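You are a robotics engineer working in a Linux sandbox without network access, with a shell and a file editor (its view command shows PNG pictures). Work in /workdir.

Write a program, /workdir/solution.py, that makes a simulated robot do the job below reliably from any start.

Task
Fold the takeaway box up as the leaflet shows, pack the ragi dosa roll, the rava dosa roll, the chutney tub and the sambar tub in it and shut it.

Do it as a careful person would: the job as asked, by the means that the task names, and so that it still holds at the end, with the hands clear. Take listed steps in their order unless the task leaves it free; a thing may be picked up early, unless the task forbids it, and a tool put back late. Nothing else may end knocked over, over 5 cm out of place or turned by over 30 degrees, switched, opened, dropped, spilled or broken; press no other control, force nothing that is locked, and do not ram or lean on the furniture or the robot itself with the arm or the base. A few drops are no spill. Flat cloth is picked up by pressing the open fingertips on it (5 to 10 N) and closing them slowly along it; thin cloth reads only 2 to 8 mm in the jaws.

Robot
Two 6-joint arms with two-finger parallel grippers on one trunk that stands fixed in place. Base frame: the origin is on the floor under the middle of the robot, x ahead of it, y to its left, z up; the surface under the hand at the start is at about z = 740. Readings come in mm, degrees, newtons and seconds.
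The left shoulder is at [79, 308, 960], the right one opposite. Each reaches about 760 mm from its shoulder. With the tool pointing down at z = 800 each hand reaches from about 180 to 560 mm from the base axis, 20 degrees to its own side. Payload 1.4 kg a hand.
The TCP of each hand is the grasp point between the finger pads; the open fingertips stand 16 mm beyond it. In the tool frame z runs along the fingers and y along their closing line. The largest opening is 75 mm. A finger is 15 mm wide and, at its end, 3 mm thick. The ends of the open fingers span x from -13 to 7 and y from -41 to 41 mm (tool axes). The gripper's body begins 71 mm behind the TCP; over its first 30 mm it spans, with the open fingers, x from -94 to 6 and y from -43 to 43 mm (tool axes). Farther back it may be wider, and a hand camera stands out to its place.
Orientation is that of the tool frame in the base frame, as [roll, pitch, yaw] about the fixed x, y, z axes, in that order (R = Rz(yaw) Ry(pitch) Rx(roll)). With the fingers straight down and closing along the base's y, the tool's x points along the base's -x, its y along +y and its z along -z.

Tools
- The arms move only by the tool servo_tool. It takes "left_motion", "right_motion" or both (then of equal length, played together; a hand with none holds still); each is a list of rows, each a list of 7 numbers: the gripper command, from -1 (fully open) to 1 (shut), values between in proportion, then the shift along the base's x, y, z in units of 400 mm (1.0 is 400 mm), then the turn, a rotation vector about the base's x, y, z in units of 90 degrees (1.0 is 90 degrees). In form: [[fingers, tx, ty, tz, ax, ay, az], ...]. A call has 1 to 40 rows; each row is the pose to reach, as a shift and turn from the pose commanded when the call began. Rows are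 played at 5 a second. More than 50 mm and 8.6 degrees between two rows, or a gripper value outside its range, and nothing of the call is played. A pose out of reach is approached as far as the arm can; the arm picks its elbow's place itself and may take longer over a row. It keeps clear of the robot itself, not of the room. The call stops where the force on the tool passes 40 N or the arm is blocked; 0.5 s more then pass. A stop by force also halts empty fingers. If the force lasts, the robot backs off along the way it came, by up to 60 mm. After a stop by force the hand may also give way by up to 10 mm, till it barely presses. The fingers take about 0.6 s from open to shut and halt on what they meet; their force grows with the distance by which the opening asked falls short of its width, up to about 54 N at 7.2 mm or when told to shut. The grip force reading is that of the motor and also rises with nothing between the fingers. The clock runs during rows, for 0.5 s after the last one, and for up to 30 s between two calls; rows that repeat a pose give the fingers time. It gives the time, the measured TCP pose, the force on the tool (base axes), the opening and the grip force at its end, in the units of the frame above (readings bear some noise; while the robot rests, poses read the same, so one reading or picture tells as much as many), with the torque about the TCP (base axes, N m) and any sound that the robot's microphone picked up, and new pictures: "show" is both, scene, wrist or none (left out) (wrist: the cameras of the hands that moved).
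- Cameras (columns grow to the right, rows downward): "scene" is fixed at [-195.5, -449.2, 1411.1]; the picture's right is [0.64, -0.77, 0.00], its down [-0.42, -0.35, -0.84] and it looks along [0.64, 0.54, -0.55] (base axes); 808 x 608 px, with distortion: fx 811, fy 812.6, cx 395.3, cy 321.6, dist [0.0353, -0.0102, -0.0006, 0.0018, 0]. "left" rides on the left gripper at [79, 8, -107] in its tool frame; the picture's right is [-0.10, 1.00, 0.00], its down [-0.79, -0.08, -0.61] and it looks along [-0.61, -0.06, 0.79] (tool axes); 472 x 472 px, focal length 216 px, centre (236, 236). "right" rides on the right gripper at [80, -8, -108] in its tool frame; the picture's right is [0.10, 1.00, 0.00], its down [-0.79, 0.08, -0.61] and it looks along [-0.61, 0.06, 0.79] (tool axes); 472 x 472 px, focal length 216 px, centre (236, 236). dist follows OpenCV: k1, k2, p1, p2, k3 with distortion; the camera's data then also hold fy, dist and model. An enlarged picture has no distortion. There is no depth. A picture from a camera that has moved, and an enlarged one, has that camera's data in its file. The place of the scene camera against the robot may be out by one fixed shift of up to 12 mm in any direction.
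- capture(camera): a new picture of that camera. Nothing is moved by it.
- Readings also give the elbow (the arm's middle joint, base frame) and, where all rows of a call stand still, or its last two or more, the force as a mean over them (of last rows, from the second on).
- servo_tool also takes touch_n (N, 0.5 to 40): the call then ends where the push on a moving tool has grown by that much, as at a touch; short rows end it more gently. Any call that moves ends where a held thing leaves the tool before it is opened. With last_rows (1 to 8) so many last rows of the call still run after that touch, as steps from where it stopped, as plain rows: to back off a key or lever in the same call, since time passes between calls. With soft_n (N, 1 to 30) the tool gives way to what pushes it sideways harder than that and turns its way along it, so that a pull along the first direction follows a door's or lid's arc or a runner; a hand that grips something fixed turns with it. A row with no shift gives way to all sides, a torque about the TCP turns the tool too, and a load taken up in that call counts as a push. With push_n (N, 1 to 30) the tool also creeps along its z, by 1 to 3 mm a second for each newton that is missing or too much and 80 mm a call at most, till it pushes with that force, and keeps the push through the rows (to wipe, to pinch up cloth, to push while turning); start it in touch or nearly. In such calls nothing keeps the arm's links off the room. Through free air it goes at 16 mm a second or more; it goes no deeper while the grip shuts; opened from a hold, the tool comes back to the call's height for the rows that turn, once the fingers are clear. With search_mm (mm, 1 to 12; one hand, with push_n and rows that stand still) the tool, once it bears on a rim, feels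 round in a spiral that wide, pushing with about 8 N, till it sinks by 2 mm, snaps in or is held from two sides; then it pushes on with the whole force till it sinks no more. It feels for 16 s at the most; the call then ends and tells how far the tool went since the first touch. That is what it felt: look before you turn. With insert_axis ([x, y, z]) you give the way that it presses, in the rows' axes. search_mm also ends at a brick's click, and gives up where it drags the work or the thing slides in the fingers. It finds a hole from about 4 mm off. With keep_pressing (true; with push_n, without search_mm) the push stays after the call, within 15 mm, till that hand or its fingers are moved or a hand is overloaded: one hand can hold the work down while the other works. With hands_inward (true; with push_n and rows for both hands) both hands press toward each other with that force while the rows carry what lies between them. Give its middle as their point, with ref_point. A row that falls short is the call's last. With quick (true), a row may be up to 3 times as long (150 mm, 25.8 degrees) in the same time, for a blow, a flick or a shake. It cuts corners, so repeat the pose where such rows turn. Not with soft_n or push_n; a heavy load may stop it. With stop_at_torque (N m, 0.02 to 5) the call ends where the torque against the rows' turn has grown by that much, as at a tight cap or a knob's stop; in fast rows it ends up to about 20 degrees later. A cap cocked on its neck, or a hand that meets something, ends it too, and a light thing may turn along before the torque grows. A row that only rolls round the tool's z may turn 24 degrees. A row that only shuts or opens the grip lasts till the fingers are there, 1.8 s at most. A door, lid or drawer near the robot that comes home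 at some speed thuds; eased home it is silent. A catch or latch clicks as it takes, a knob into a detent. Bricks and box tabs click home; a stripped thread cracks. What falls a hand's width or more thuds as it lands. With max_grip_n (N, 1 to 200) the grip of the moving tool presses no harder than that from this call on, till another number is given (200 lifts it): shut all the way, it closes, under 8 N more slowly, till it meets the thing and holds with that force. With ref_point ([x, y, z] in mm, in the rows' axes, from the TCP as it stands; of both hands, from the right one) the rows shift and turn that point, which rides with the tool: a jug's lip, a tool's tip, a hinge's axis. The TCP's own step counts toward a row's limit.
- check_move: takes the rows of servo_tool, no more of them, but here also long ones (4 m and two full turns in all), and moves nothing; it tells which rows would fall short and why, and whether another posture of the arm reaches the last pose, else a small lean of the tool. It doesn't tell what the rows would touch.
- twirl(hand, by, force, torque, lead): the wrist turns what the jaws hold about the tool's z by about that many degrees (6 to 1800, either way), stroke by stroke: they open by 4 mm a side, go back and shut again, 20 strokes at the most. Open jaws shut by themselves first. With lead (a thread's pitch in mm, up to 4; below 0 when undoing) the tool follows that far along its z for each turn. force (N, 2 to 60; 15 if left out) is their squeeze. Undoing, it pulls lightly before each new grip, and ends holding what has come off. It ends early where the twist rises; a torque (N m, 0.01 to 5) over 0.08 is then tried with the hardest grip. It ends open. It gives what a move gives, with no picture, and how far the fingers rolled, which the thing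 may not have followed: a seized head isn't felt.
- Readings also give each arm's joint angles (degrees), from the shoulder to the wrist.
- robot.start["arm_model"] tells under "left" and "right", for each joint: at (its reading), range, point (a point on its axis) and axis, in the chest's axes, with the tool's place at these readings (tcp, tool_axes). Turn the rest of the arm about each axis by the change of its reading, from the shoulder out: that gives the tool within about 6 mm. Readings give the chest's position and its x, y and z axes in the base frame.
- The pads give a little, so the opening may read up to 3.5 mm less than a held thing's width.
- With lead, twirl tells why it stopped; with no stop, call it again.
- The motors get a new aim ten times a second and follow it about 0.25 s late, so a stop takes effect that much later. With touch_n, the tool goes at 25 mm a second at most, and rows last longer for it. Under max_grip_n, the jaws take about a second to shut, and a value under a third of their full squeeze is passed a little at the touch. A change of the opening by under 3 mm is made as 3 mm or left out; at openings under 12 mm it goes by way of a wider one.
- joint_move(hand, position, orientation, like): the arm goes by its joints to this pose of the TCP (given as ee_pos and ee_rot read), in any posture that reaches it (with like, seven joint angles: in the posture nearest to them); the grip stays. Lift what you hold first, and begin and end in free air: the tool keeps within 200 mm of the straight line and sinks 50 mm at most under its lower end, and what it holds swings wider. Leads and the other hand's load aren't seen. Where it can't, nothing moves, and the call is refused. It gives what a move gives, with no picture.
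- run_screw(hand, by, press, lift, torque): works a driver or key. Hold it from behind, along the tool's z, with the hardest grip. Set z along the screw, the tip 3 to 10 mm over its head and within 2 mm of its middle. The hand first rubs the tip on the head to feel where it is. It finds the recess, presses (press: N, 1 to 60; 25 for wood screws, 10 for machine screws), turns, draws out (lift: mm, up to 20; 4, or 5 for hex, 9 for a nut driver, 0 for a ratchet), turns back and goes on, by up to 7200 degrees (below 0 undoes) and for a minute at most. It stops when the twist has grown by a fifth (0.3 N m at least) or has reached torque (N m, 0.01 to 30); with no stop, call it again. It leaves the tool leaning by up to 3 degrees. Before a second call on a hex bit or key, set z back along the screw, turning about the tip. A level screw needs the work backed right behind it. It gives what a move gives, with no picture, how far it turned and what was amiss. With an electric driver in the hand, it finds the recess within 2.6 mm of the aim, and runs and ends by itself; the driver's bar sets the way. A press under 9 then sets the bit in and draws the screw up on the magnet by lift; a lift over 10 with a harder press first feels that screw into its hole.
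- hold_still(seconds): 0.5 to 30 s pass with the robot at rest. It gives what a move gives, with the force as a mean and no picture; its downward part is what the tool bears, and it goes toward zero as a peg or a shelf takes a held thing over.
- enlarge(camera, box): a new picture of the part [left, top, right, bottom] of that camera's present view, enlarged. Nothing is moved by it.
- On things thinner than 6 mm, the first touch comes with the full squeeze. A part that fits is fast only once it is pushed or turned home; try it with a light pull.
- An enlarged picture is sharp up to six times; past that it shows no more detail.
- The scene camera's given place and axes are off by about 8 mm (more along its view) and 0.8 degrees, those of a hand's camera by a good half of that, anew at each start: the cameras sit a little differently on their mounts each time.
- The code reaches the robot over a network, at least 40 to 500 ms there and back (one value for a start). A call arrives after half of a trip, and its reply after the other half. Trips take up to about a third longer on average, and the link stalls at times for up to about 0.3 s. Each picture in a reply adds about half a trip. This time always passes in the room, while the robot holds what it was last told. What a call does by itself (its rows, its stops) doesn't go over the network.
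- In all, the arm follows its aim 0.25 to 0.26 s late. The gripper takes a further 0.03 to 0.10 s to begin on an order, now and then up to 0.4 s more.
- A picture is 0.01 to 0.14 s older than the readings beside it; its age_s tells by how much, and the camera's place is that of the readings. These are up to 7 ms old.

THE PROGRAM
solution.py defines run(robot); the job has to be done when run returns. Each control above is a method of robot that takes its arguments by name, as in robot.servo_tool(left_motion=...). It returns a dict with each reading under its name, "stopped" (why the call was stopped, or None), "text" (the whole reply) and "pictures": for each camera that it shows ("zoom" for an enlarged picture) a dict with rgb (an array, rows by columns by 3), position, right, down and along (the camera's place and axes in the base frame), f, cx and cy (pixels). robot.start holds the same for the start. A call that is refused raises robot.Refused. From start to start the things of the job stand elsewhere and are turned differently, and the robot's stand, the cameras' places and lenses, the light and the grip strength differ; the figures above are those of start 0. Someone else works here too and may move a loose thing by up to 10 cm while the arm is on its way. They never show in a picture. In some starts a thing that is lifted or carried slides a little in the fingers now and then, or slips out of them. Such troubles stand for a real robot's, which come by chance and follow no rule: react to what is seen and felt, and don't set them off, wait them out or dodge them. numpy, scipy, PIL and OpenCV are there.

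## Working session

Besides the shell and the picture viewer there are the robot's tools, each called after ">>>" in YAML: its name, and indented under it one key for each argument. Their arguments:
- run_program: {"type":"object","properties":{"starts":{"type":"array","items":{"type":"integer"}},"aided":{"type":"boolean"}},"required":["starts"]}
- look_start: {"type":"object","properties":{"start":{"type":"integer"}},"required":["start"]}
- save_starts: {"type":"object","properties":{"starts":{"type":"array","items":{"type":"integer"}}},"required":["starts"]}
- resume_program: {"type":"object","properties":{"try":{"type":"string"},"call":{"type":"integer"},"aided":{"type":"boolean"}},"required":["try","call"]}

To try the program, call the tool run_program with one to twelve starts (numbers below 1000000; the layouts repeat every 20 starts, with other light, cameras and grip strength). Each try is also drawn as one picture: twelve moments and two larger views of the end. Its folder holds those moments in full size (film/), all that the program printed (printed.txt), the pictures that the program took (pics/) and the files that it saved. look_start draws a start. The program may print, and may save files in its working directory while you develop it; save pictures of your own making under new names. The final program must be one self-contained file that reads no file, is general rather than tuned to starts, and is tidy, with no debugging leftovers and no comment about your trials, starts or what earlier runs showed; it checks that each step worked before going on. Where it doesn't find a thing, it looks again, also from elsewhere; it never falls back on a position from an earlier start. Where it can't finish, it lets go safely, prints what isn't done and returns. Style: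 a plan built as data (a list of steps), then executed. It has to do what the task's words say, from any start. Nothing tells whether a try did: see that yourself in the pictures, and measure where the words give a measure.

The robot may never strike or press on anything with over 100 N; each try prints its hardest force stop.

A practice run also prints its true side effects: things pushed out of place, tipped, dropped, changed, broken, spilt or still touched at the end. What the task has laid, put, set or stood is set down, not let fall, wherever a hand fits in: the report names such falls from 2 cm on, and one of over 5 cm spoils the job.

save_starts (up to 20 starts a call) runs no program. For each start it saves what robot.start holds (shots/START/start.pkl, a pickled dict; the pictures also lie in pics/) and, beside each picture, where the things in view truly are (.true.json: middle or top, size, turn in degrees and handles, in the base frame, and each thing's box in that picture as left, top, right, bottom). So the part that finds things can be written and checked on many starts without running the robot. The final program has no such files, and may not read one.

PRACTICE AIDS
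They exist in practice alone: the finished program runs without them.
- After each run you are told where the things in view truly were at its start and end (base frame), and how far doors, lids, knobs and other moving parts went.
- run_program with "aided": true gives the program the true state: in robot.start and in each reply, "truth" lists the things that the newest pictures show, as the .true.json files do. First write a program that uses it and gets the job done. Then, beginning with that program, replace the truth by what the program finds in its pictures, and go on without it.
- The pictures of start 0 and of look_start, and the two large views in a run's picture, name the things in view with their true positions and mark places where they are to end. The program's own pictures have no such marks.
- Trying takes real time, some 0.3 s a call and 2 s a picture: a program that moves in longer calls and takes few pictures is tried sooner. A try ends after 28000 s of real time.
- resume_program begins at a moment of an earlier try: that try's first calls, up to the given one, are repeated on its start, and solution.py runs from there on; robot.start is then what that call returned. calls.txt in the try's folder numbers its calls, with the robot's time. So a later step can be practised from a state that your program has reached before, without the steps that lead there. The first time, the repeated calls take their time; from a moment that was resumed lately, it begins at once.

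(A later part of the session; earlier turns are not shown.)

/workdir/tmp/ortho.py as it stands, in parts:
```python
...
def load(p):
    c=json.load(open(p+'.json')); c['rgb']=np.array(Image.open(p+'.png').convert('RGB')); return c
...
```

```bash
cd /workdir && cat src/kin.py && cat src/dev.py && cat exp.py && cat mk.sh && ls runs
```

```text
import numpy as np
from scipy.spatial.transform import Rotation as Rot
UP=np.array([0,0,1.])
def unit(v):
    v=np.asarray(v,float); return v/np.linalg.norm(v)
def rot(axis,deg): return Rot.from_rotvec(unit(axis)*np.radians(deg)).as_matrix()
UPPER,FORE,WRIST,BEND=264.0,252.2,73.9,np.radians(13.8)
HAND=np.array([44.0,0,182.4])
FOOT={'left':np.array([60,300,960.]),'right':np.array([60,-300,960.])}
def ik(hand,tip,R):
    W=tip-R@HAND; d=W-FOOT[hand]; az=np.arctan2(d[1],d[0])
    er=np.array([np.cos(az),np.sin(az),0]); en=np.array([-er[1],er[0],0])
    z=R[:,2]; pz=unit(z-en*(z@en)); q=d-WRIST*pz-20*er; D=np.hypot(q@er,q[2])
    a=np.arctan2(q[2],q@er)+np.arccos(np.clip((UPPER**2+D*D-FORE**2)/(2*UPPER*D),-1,1))
    fa=np.arctan2(q[2]-UPPER*np.sin(a),q@er-UPPER*np.cos(a)); x0=np.cross(en,pz)
    pitch=(fa-np.arctan2(pz[2],pz@er)-BEND+np.pi)%(2*np.pi)-np.pi
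    return np.array([az,np.pi/2-a,a-fa+BEND,pitch,np.arcsin(z@en),np.arctan2(np.cross(x0,R[:,0])@z,x0@R[:,0])]),D
def fk(hand,q):
    er=np.array([np.cos(q[0]),np.sin(q[0]),0]); en=np.array([-er[1],er[0],0]); way=lambda a:er*np.cos(a)+UP*np.sin(a)
    a=np.pi/2-q[1]; fa=a-q[2]+BEND; pz=way(fa-q[3]-BEND)
    S=FOOT[hand]+20*er; E=S+UPPER*way(a); P=E+FORE*way(fa); W=P+WRIST*pz
    z=pz*np.cos(q[4])+en*np.sin(q[4]); x0=np.cross(en,pz); x=x0*np.cos(q[5])+np.cross(z,x0)*np.sin(q[5])
    R=np.column_stack([x,np.cross(z,x),z])
    return W+R@HAND,R,np.array([FOOT[hand],S,E,P,W,W]),np.array([UP,en,en,en,-x0,z])
def torques(hand,q,at,F,T=np.zeros(3)):
    _,_,pts,ax=fk(hand,q); return np.einsum('ij,ij->i',ax,np.cross(at-pts,F)/1000+T)
STIFF=np.array([280,300,280,17,15,10.])
def pressing(hand,tip,R,F,at=None):
    q,_=ik(hand,tip,R); return fk(hand,q+torques(hand,q,tip if at is None else at,np.asarray(F,float))/STIFF)[:2]
import numpy as np, pickle
from PIL import Image
from scipy.spatial.transform import Rotation as Rot
np.set_printoptions(precision=1,suppress=True,linewidth=200)
UP=np.array([0,0,1.])
def unit(v):
    v=np.asarray(v,float); return v/np.linalg.norm(v)
def rot(axis,deg): return Rot.from_rotvec(unit(axis)*np.radians(deg)).as_matrix()
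def aim(z,x):
    z=unit(z); x=np.asarray(x,float); x=unit(x-z*(x@z)); return np.column_stack([x,np.cross(z,x),z])
def lean(toward,deg):
    t=unit([toward[0],toward[1],0]); return -UP*np.cos(np.radians(deg))+t*np.sin(np.radians(deg))
TIP=np.array([0,0,16.])
class Rig:
    def __init__(s,robot):
        s.robot=robot; s.r=robot.start; s.cmd={h:s.pose(h) for h in ('left','right')}; s.n=0; s.log=[]; s.T={}; s.note()
        s.g={h:1-2*s.r[h+'_width']/75 if s.r[h+'_width']>1 else 1 for h in s.cmd}
        s.g={h:float(np.clip(g,-1,1)) for h,g in s.g.items()}
        s.sc=robot.start['pictures'].get('scene')
    def note(s):
        s.fresh=set()
        for t in s.r.get('truth',[]):
            n=t['name'].replace('takeaway box ',''); s.T[n]=t; s.fresh.add(n)
    def pose(s,h): return np.array(s.r[h+'_ee_pos'],float),Rot.from_euler('xyz',s.r[h+'_ee_rot'],degrees=True).as_matrix()
    def tip(s,h,cmd=False):
        p,R=s.cmd[h] if cmd else s.pose(h); return p+R@TIP
    def box(s):
        b=s.T['takeaway box']; a=b['yaw']; return np.array(b['centre'][:2]+[740.]),rot(UP,a)
    def angles(s):
        ab=lambda n:''.join(w[0] for w in n.split())
        return ' '.join(f"{ab(n)}={t['now']:.0f}" for n,t in sorted(s.T.items()) if n in s.fresh and 'now' in t and abs(t['now'])>.6)
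    def rep(s,tag,hs):
        b=s.T.get('takeaway box'); o=f"{tag} t={s.r['t']:.0f}"
        for h in hs:
            p,R=s.pose(h); o+=f" {h[0]}:{s.tip(h)} e{s.tip(h)-s.tip(h,1)} F{np.array(s.r[h+'_wrist_force']).round()} w{s.r[h+'_width']:.0f}"
        if b: o+=f" box{np.array(b['centre'],int)},{b['yaw']:.0f},{b['tilt']} "+s.angles()
        if s.r['stopped']: o+=' STOP '+s.r['stopped']
        for l in s.r['text'].split('\n'):
            if 'sound' in l or 'click' in l or 'heard' in l or 'short' in l: o+=' | '+l
        print(o)
    def go(s,tag='',step=30,hold=0,quiet=False,kw={},**paths):
        """paths: hand -> list of (tip, R, grip) waypoints, None keeps"""
        m=max(len(p) for p in paths.values()); rows={h:[] for h in paths}
        cur={h:(s.tip(h,1),s.cmd[h][1],s.g[h]) for h in paths}
        for i in range(m):
            nxt={}; n=1
            for h,p in paths.items():
                w=p[min(i,len(p)-1)]; w=list(w)+[None]*(3-len(w))
                nxt[h]=tuple(c if v is None else v for c,v in zip(cur[h],w))
                n=max(n,np.linalg.norm(nxt[h][0]-cur[h][0])/step,np.degrees(Rot.from_matrix(nxt[h][1]@cur[h][1].T).magnitude())/7)
            n=int(np.ceil(n))
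            for h in paths:
                rv=Rot.from_matrix(nxt[h][1]@cur[h][1].T).as_rotvec()
                for k in range(1,n+1):
                    R=Rot.from_rotvec(rv*k/n).as_matrix()@cur[h][1]
                    rows[h].append((cur[h][0]+(nxt[h][0]-cur[h][0])*k/n-R@TIP,R,nxt[h][2]))
            cur=nxt
        for h in rows: rows[h]+=[rows[h][-1]]*hold
        N=len(next(iter(rows.values())))
        for a in range(0,N,20):
            args={}
            for h in rows:
                p0,R0=s.cmd[h]
                args[h+'_motion']=[[float(g),*((p-p0)/400),*(Rot.from_matrix(R@R0.T).as_rotvec()/(np.pi/2))] for p,R,g in rows[h][a:a+20]]
            s.r=s.robot.servo_tool(**args,**kw); s.note()
            for h in rows:
                p,R,g=rows[h][a:a+20][-1]; s.cmd[h]=(p,R); s.g[h]=g
            s.log.append((tag,dict(s.cmd),{k:v for k,v in s.r.items() if k not in ('pictures','text')})); pickle.dump(s.log,open('log.pkl','wb'))
            if s.r['stopped'] or 'out of reach' in s.r['text']:
                s.rep(tag,paths)
                for h in rows: s.cmd[h]=s.pose(h)
                return False
        if not quiet: s.rep(tag,paths)
        return True
    def zoom(s,P,w,name=None):
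        if s.sc is None: s.sc=s.robot.capture(camera='scene')['pictures']['scene']
        c=s.sc; d=np.array(P)-c['position']; z=d@c['along']; w=w*c['f']/z
        x=c['f']*d@c['right']/z+c['cx']; y=c['f']*d@c['down']/z+c['cy']
        x=np.clip(x,w,808-w); y=np.clip(y,w*.75,608-w*.75)
        r=s.robot.enlarge(camera='scene',box=[x-w,y-w*.75,x+w,y+w*.75]); s.save(r['pictures']['zoom'],name)
    def shot(s,cam,name=None):
        r=s.robot.capture(camera=cam); s.save(r['pictures'][cam],name)
        if 'truth' in r: s.r['truth']=r['truth']; s.note()
    def save(s,p,name):
        s.n+=1; Image.fromarray(p['rgb']).save(f"v{s.n:02d}_{name or ''}.png")
cs=lambda a:(np.cos(np.radians(a)),np.sin(np.radians(a)))
def run(robot):
    g=Rig(robot); o,B=g.box(); W=lambda u,v,z:o+B@np.array([u,v,z],float); U,V=B[:,0],B[:,1]
    Rr=aim(lean([0,1],30),[-1,0,0])
    g.go('pre',left=[(W(160,-20,80),aim(lean(-U,5),-V),1)],right=[(W(20,0,80),Rr,1)],quiet=True)
    g.go('',step=15,right=[(W(20,0,4),)],quiet=True)
    g.go('down',step=5,right=[pressing('right',W(20,0,2),Rr,-22*UP)],hold=2)
    hp=W(20,0,2)
    for name,ln,Fn,tl in [('A',8,14,0),('B',8,20,0),('C',25,20,0)]:
        o,B=g.box(); U,V=B[:,0],B[:,1]
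        H,N=W(91.6,0,0),-U
        R=rot(N,tl)@aim(lean(N,ln),-V); off=R[:,1]*np.sign(R[:,1]@N)*37.5
        C=lambda r,a,z=0:H-N*r*cs(a)[0]+UP*(r*cs(a)[1]+z)
        g.go('',left=[(g.tip('left')+UP*30,),(C(60,0,25)+off,R,-1)],quiet=True)
        g.go('touch',step=10,left=[(C(60,0,-4)+off,)],hold=1,quiet=True)
        z0=g.tip('left')[2]-off[2]-740
        print(name,'z0',z0)
        def st(tag,*w):
            g.go('',step=8,left=[pressing('left',c+off,R,F,c) for c,F in w],right=[pressing('right',hp,Rr,-25*UP-.4*N*(F@N)) for c,F in w],quiet=True); t=g.tip('left')-off-H; F=np.array(g.r['left_wrist_force'])
            print(f"  {tag} m{t@N:.1f},{t[2]:.1f} lean{np.degrees(np.arcsin(g.pose('left')[1][:,2]@N)):.0f} F{F@N:.0f},{F[2]:.0f} {g.angles()} {(g.box()[0]-o)[:2]} {g.T['takeaway box']['tilt']}")
        st('in',(C(60,0,z0),-UP*1),(C(53,0,z0),N*3-UP*2),(C(53,0,z0),N*Fn-UP*(3+.25*Fn)))
        for a in (6,10,14,18,24,32,40):
            st(a,(C(53,a,z0-.1*Fn),Fn*(N*cs(a)[0]-UP*cs(a)[1])))
            if g.T['right side']['now']<a/2-2: break
        g.go('',left=[(C(70,45)+off,R)],quiet=True); print('   rest',g.angles())
        if g.T['right side']['now']>8: break
    R=aim(lean(-U,30),-V); off=-N*3
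    g.go('',left=[(W(165,-40,60),R,1),(W(158,-40,3),),(W(140,-40,3),)],quiet=True); H=W(91.6,-40,0)
    hp=W(20,0,2); g.go('',right=[(hp+UP*20,Rr),(W(-20,30,20),),(W(-20,30,4),)],quiet=True); hp=W(-20,30,2)
    for a in (20,40,60,75): st(a,(C(48,a),0*N))
    R=aim(lean(-U,15),-V)
    for a in (95,120,150,165,178): st(a,(C(44,a-10,2),0*N),(C(44,a,2),0*N))
    g.zoom(W(60,-20,10),120)
    st('back',*[(C(42,a,2),0*N) for a in range(170,40,-20)])
    g.zoom(W(60,-20,10),150)
#!/bin/bash
cd /workdir; cat src/kin.py src/dev.py exp.py > solution.py
002_start17
003_start4
004_start4
005_start4
006_start13
007_start13
008_start13
009_start13
010_start13
011_start13
012_start17
013_start13
014_start13
015_start13
016_start13
```

View /workdir/start0/pics/000_scene.png

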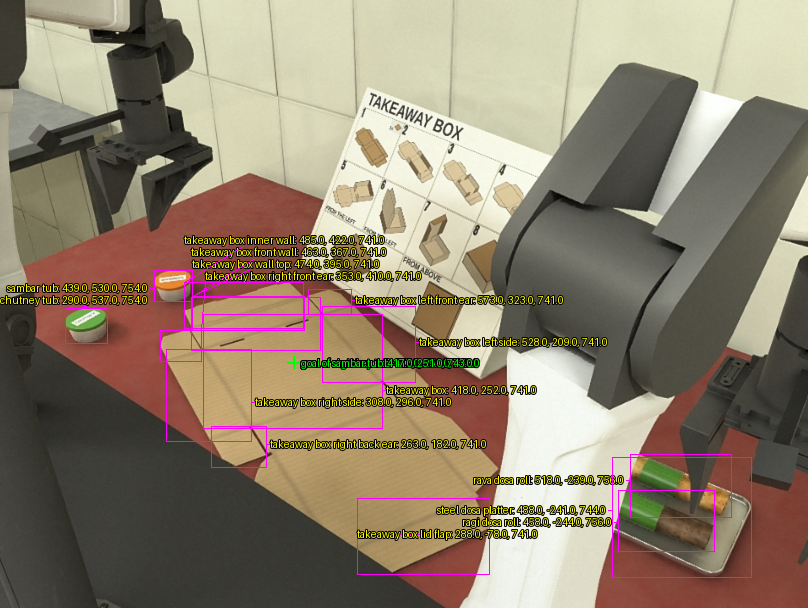

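```bash
cd /workdir && cat tmp/lay.py | head -50; ls tmp; python3 - <<'E'
import json,glob
for n in range(20):
    T={}
    for f in glob.glob(f'shots/{n}/pics/*.true.json'):
        d=json.load(open(f))
        for t in (d if isinstance(d,list) else d['things']): T[t['name']]=t
    g=lambda k:(tuple(int(v) for v in T[k]['centre'][:2])+(int(T[k].get('yaw',0)),)) if k in T else None
    print(n,g('takeaway box'),'plat',g('steel dosa platter'),'tubs',g('chutney tub'),g('sambar tub'),[ (k,g(k)) for k in T if 'leaf' in k or 'stand' in k])
E
```

```text
import sys; sys.path.insert(0,'tmp')
from ortho import *
import pickle
ims=[]
s=.28
for i in range(20):
    c=pickle.load(open(f'shots/{i}/start.pkl','rb'))['pictures']['scene']
    Y,X=np.meshgrid(np.arange(750,-750,-1/s),np.arange(950,50,-1/s))
    m=proj(c,np.stack([X,Y,X*0+740],-1)).astype(np.float32)
    im=cv2.remap(c['rgb'],m[...,0],m[...,1],cv2.INTER_LINEAR)
    for x in (200,400,600,800): cv2.line(im,(0,int((950-x)*s)),(999,int((950-x)*s)),(0,255,255))
    for y in (-400,0,400): cv2.line(im,(int((750-y)*s),0),(int((750-y)*s),999),(0,255,255))
    cv2.putText(im,str(i),(3,20),0,.7,(255,255,0),2); ims.append(im)
Image.fromarray(np.vstack([np.hstack(ims[r*4:r*4+4]) for r in range(5)])).save('tmp/m.png')
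all0.png
all1.png
fit.py
lay.py
leaf.png
m.png
m.py
ortho.png
ortho.py
0 (418, 252, 159) plat (488, -241, 4) tubs (290, 537, 5) (439, 530, 143) []
1 (394, -75, 168) plat None tubs (604, 433, -16) (348, 245, -173) []
2 (365, -91, 154) plat None tubs (482, 344, -144) (394, 253, -94) []
3 (340, 75, 151) plat (360, -358, -52) tubs (217, 432, -82) (522, 582, 162) []
4 (378, 45, 178) plat None tubs (393, 341, -67) (485, 417, 84) []
5 (407, 28, 161) plat None tubs (325, 354, 168) (636, 238, 30) []
6 (321, 159, 171) plat (350, -296, 114) tubs (481, 442, -121) (399, 592, -62) []
7 (327, 103, 169) plat None tubs (352, 462, 136) (599, 492, 129) []
8 (393, 65, 16) plat (463, -382, 10) tubs (346, 513, -39) (551, 339, -77) []
9 (339, 168, -162) plat (372, -341, 170) tubs (482, 536, -151) (568, 475, -89) []
10 (546, 139, 147) plat (595, -307, -108) tubs (436, 447, -157) (661, 528, -24) []
11 (310, 31, 177) plat None tubs (353, 330, -159) (579, 346, 154) []
12 (393, 252, 178) plat None tubs (636, 567, 77) (352, 560, -38) []
13 (446, 59, 149) plat None tubs (396, 349, 160) (618, 324, -48) []
14 (349, 89, -172) plat (431, -416, -128) tubs (236, 367, -177) (341, 463, -121) []
15 (303, 106, -169) plat None tubs (419, 357, 10) (637, 362, -13) []
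16 (391, 134, 169) plat None tubs (237, 361, 75) (566, 422, -52) []
17 (338, -127, 20) plat (358, -492, -21) tubs (357, 353, 21) (540, 306, 11) []
18 (391, 151, 148) plat (374, -404, -175) tubs (389, 494, 30) (557, 357, -9) []
19 (349, 138, 173) plat None tubs (538, 378, 66) (231, 498, -67) []
```

```bash
cd /workdir && ls runs/016_start13 runs/002_start17 runs/002_start17/pics; python3 -c "
import json
d=json.load(open('shots/13/pics/000_scene.true.json'))
for t in (d if isinstance(d,list) else d['things']): print(t)
" | cut -c1-420
```

```text
runs/002_start17:
calls.txt
film
film.png
pics
printed.txt
solution.py
z0.png
z1.png
z2.png
z3.png
z4.png
z5.png
z6.png
z7.png
z8.png
z9.png

runs/002_start17/pics:
000_left.json
000_left.png
000_right.json
000_right.png
000_scene.json
000_scene.png
001_zoom.json
001_zoom.png
002_zoom.json
002_zoom.png
003_zoom.json
003_zoom.png
004_zoom.json
004_zoom.png
005_zoom.json
005_zoom.png
006_zoom.json
006_zoom.png
008_zoom.json
008_zoom.png
009_zoom.json
009_zoom.png
010_zoom.json
010_zoom.png
011_zoom.json
011_zoom.png

runs/016_start13:
calls.txt
film
film.png
log.pkl
pics
printed.txt
solution.py
v01_.png
v02_.png
{'name': 'takeaway box', 'centre': [446.0, 59.0, 741.0], 'size': [183.0, 193.0, 3.0], 'yaw': 149.0, 'tilt': 0, 'foot_top_z': [740.0, 743.0], 'box': [311, 338, 468, 452]}
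{'name': 'ragi dosa roll', 'centre': [572.0, -518.0, 756.0], 'size': [32.0, 140.0, 25.0], 'yaw': -151.0, 'tilt': 0, 'foot_top_z': [744.0, 769.0], 'box': [303, 198, 343, 232]}
{'name': 'takeaway box inside', 'top': [445.0, 57.0, 743.0], 'size': [156.0, 156.0], 'yaw': 149.0}
{'name': 'rava dosa roll', 'centre': [518.0, -545.0, 756.0], 'size': [32.0, 140.0, 25.0], 'yaw': -154.0, 'tilt': 0, 'foot_top_z': [744.0, 769.0], 'box': [328, 192, 364, 226]}
{'name': 'chutney tub', 'centre': [396.0, 349.0, 754.0], 'size': [56.0, 56.0, 28.0], 'yaw': 160.0, 'tilt': 0, 'foot_top_z': [740.0, 768.0], 'box': [427, 522, 475, 574]}
{'name': 'sambar tub', 'centre': [618.0, 324.0, 754.0], 'size': [56.0, 56.0, 28.0], 'yaw': -48.0, 'tilt': 0, 'foot_top_z': [740.0, 768.0], 'box': [240, 516, 288, 566]}
{'name': 'takeaway box right side', 'centre': [345.0, 119.0, 741.0], 'moves': 'turns', 'axis': [0.51, 0.86, 0.0], 'pivot': [368.0, 106.0, 741.0], 'now': 0.0, 'shut_open': [90.0, 0.0], 'box': [420, 371, 499, 464]}
{'name': 'takeaway box right back ear', 'centre': [282.0, 14.0, 741.0], 'handles': [[274.0, -8.0, 741.0]], 'moves': 'turns', 'axis': [-0.86, 0.51, 0.0], 'pivot': [297.0, 39.0, 741.0], 'now': 0.0, 'shut_open': [90.0, 0.0], 'box': [469, 350, 504, 380]}
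{'name': 'takeaway box right front ear', 'centre': [407.0, 224.0, 741.0], 'handles': [[422.0, 242.0, 741.0]], 'moves': 'turns', 'axis': [0.86, -0.51, 0.0], 'pivot': [392.0, 200.0, 741.0], 'now': -0.0, 'shut_open': [90.0, 0.0], 'box': [404, 451, 453, 494]}
{'name': 'takeaway box back wall', 'centre': [383.0, -47.0, 741.0], 'moves': 'turns', 'axis': [-0.86, 0.51, 0.0], 'pivot': [397.0, -24.0, 741.0], 'now': -0.0, 'shut_open': [90.0, 0.0], 'box': [371, 322, 479, 369]}
{'name': 'takeaway box front wall', 'centre': [509.0, 165.0, 741.0], 'moves': 'turns', 'axis': [0.86, -0.51, 0.0], 'pivot': [496.0, 142.0, 741.0], 'now': -0.0, 'shut_open': [90.0, 0.0], 'box': [290, 410, 420, 481]}
{'name': 'takeaway box wall top', 'centre': [524.0, 191.0, 741.0], 'moves': 'turns', 'axis': [0.86, -0.51, 0.0], 'pivot': [523.0, 188.0, 741.0], 'now': -0.0, 'shut_open': [90.0, 0.0], 'box': [290, 434, 401, 483]}
{'name': 'takeaway box right lid wing', 'centre': [229.0, -97.0, 741.0], 'handles': [[209.0, -99.0, 741.0]], 'moves': 'turns', 'axis': [0.51, 0.86, 0.0], 'pivot': [248.0, -104.0, 741.0], 'now': 0.0, 'shut_open': [90.0, 0.0], 'box': [478, 306, 529, 350]}
{'name': 'takeaway box inner wall', 'centre': [539.0, 216.0, 741.0], 'handles': [[549.0, 232.0, 741.0]], 'moves': 'turns', 'axis': [0.86, -0.51, 0.0], 'pivot': [526.0, 193.0, 741.0], 'now': -0.0, 'shut_open': [90.0, 0.0], 'box': [270, 436, 399, 511]}
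{'name': 'takeaway box left side', 'centre': [548.0, -1.0, 741.0], 'moves': 'turns', 'axis': [-0.51, -0.86, 0.0], 'pivot': [525.0, 12.0, 741.0], 'now': 0.0, 'shut_open': [90.0, 0.0], 'box': [283, 331, 369, 409]}
{'name': 'takeaway box lid', 'centre': [323.0, -149.0, 741.0], 'moves': 'turns', 'axis': [-0.86, 0.51, 0.0], 'pivot': [370.0, -70.0, 741.0], 'now': 0.0, 'shut_open': [90.0, 0.0], 'box': [387, 274, 493, 350]}
```

View /workdir/tmp/leaf.png

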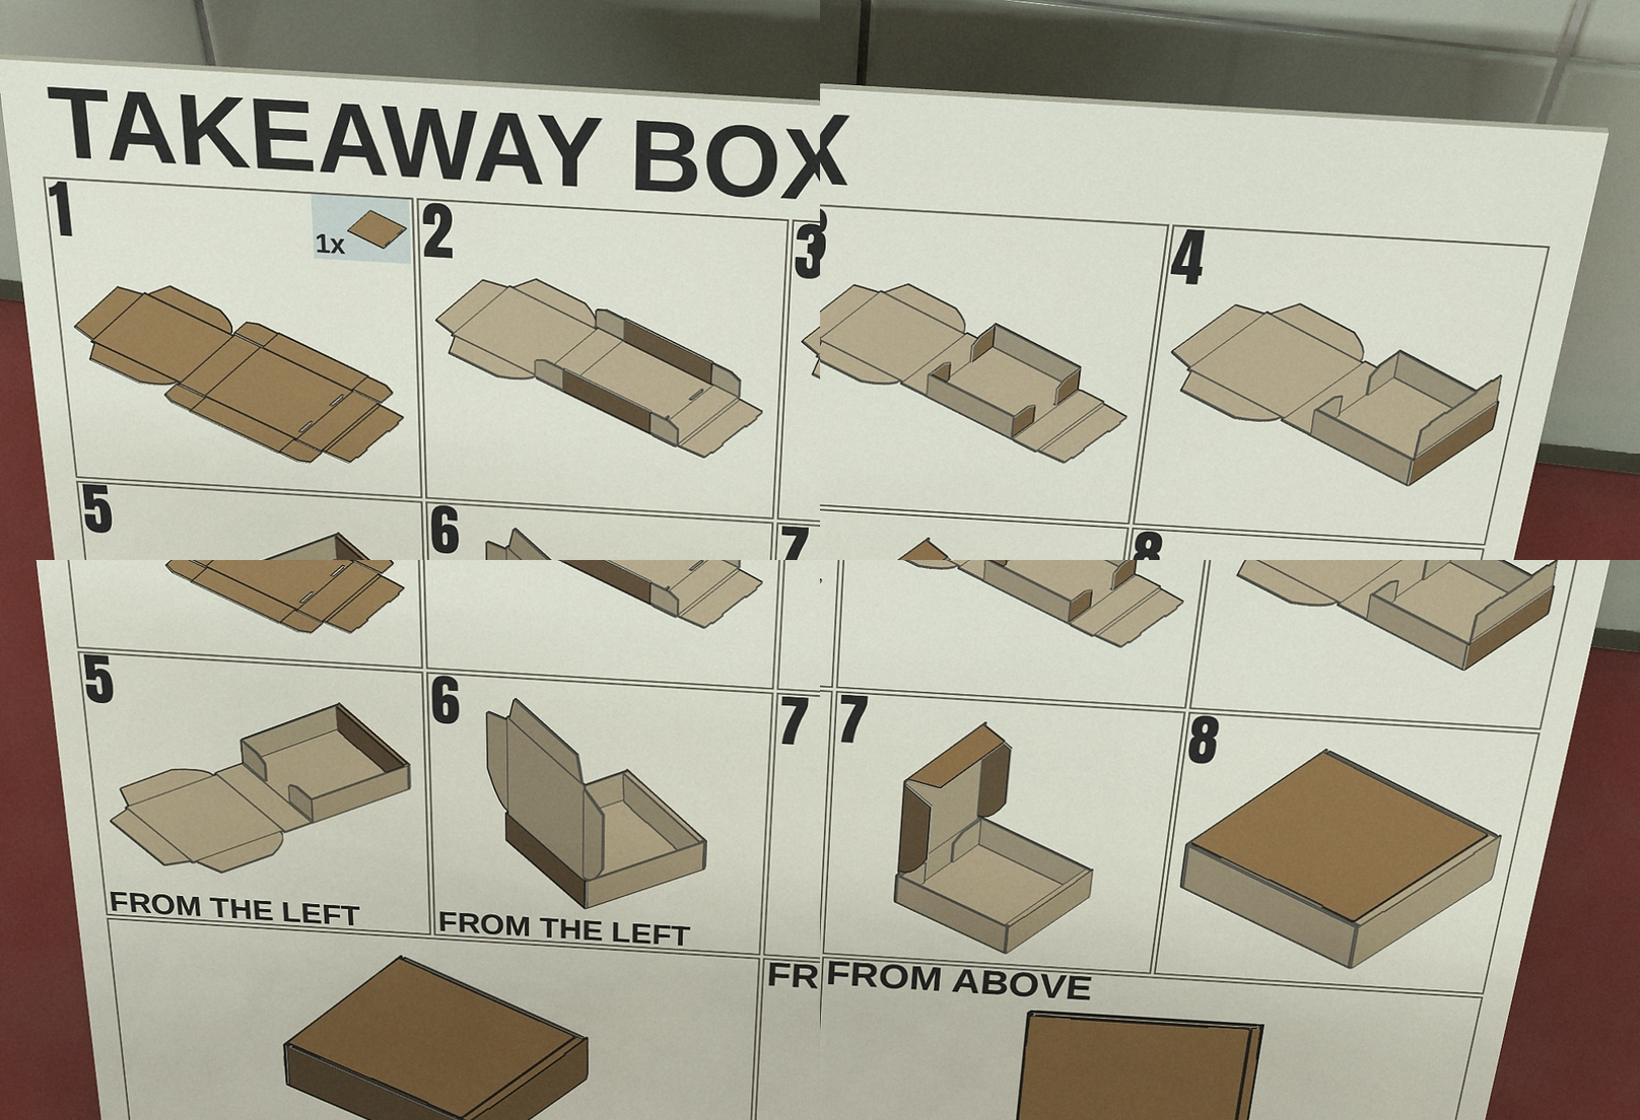

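```bash
cd /workdir && python3 tmp/lay.py
```

```text
(no output)
```

View /workdir/tmp/m.png

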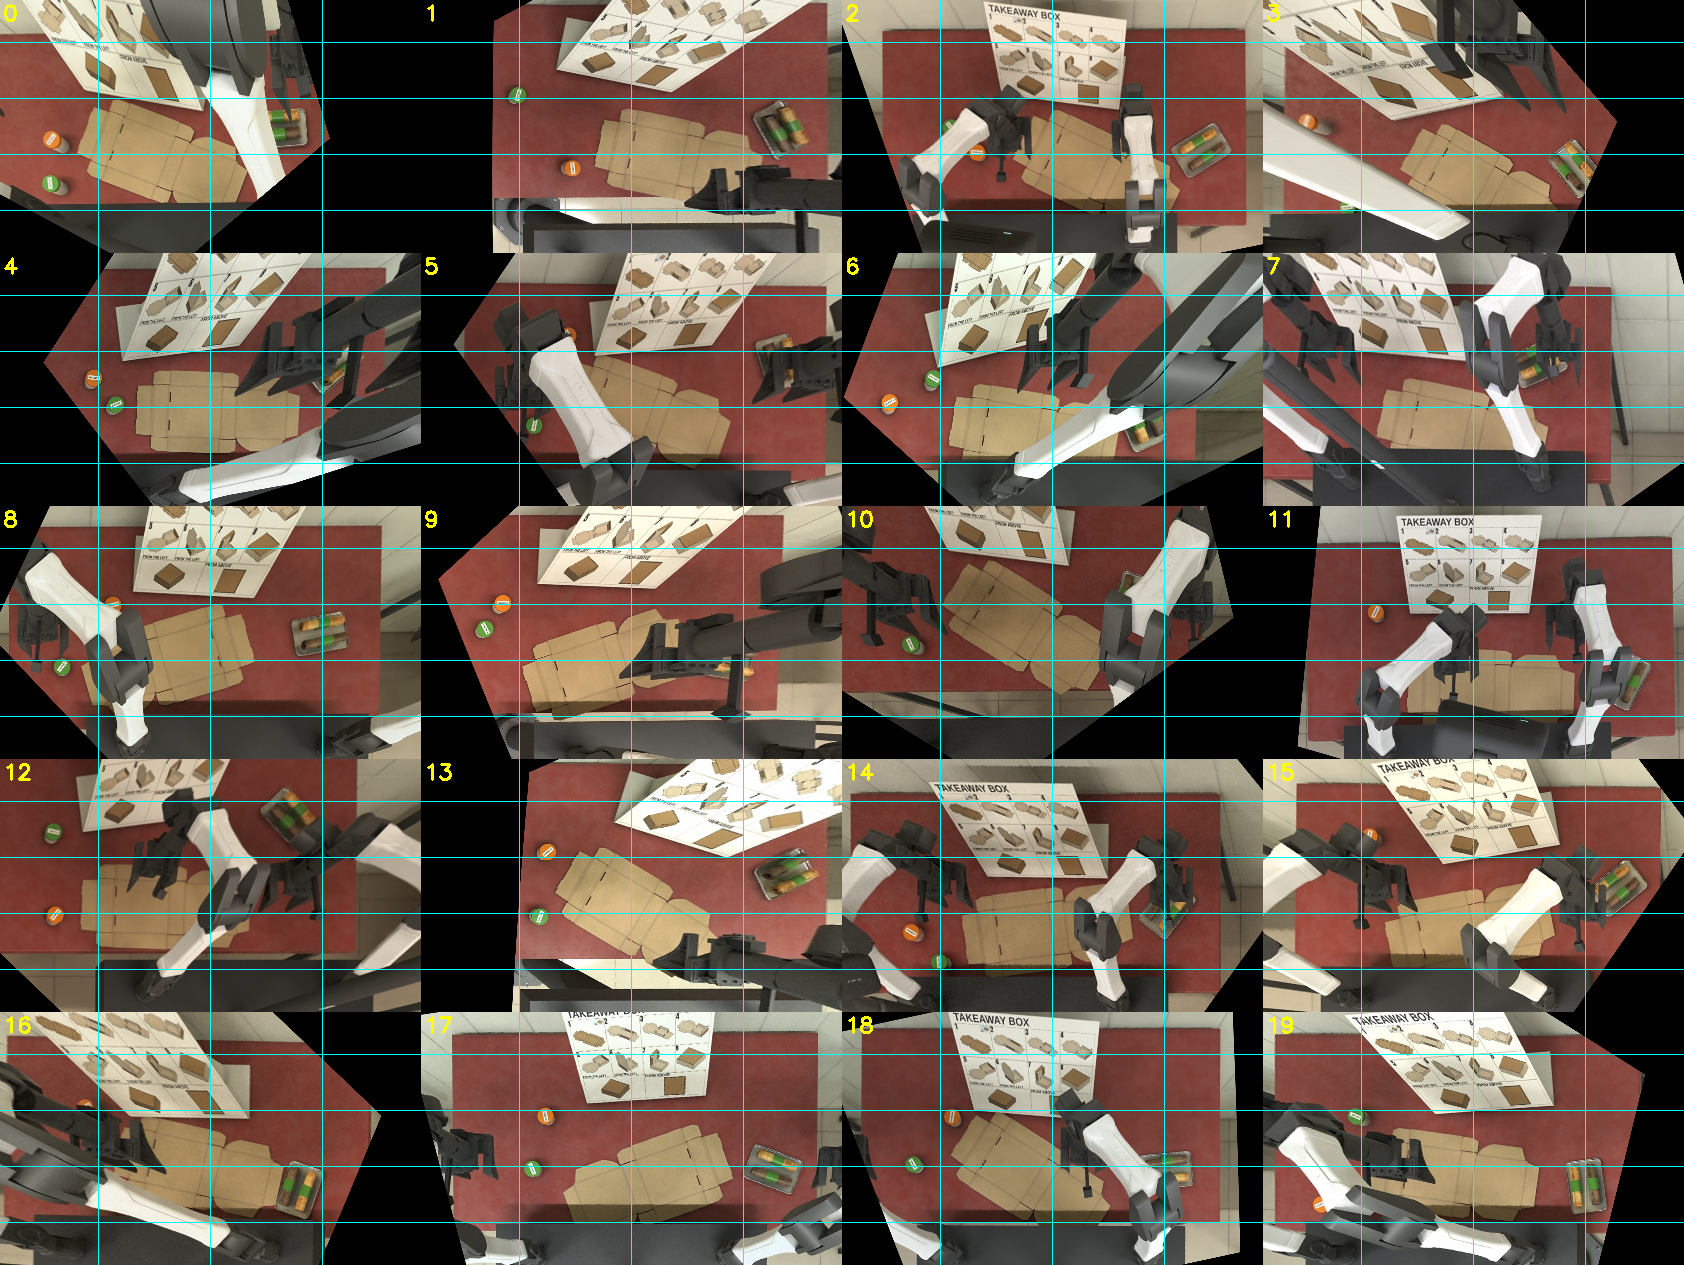

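```bash
cd /workdir && cat tmp/m.py; cat tmp/ortho.py | head -20; python3 tmp/m.py 2 808 runs/016_start13/v01_.png runs/016_start13/v02_.png shots/11/pics/000_scene.png shots/4/pics/000_scene.png
```

```text
import sys,glob
from PIL import Image,ImageDraw
# usage: m.py cols width files...
cols=int(sys.argv[1]);w=int(sys.argv[2]);fs=sys.argv[3:]
ims=[Image.open(f).convert('RGB') for f in fs]
ims=[i.resize((w,int(w*i.size[1]/i.size[0])),Image.LANCZOS) for i in ims]
h=max(i.size[1] for i in ims)
W=Image.new('RGB',(cols*w,h*((len(ims)+cols-1)//cols)))
for k,i in enumerate(ims):
    ImageDraw.Draw(i).text((3,3),fs[k].split('/')[-1],fill=(0,255,255)); W.paste(i,(k%cols*w,k//cols*h))
W.save('/workdir/tmp/m.png')
import json,numpy as np,cv2
from PIL import Image
def load(p):
    c=json.load(open(p+'.json')); c['rgb']=np.array(Image.open(p+'.png').convert('RGB')); return c
def proj(c,P):
    d=P-np.array(c['position']); z=d@np.array(c['along'])
    x=d@np.array(c['right'])/z; y=d@np.array(c['down'])/z
    if 'dist' in c:
        k1,k2,p1,p2,k3=c['dist']; r=x*x+y*y; g=1+k1*r+k2*r*r+k3*r**3
        x,y=x*g+2*p1*x*y+p2*(r+2*x*x), y*g+p1*(r+2*y*y)+2*p2*x*y
    return np.stack([c['f']*x+c['cx'],c.get('fy',c['f'])*y+c['cy']],-1)
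if __name__=='__main__':
    c=load('runs/002_start17/pics/006_zoom')
    a=np.radians(19.6); ex=np.array([np.cos(a),np.sin(a),0]); ey=np.array([-np.sin(a),np.cos(a),0]); o=np.array([337,-126,743.])
    s=2.6
    V,U=np.meshgrid(np.arange(-240,420,1/s),np.arange(180,-180,-1/s))
    P=o+U[...,None]*ex-0*ey+V[...,None]*ey
    m=proj(c,P).astype(np.float32)
    im=cv2.remap(c['rgb'],m[...,0],m[...,1],cv2.INTER_CUBIC)
    for v in range(-200,420,50): cv2.putText(im,str(v),(int((v+240)*s),15),0,.5,(255,255,255)); cv2.line(im,(int((v+240)*s),0),(int((v+240)*s),30),(255,255,255))
```

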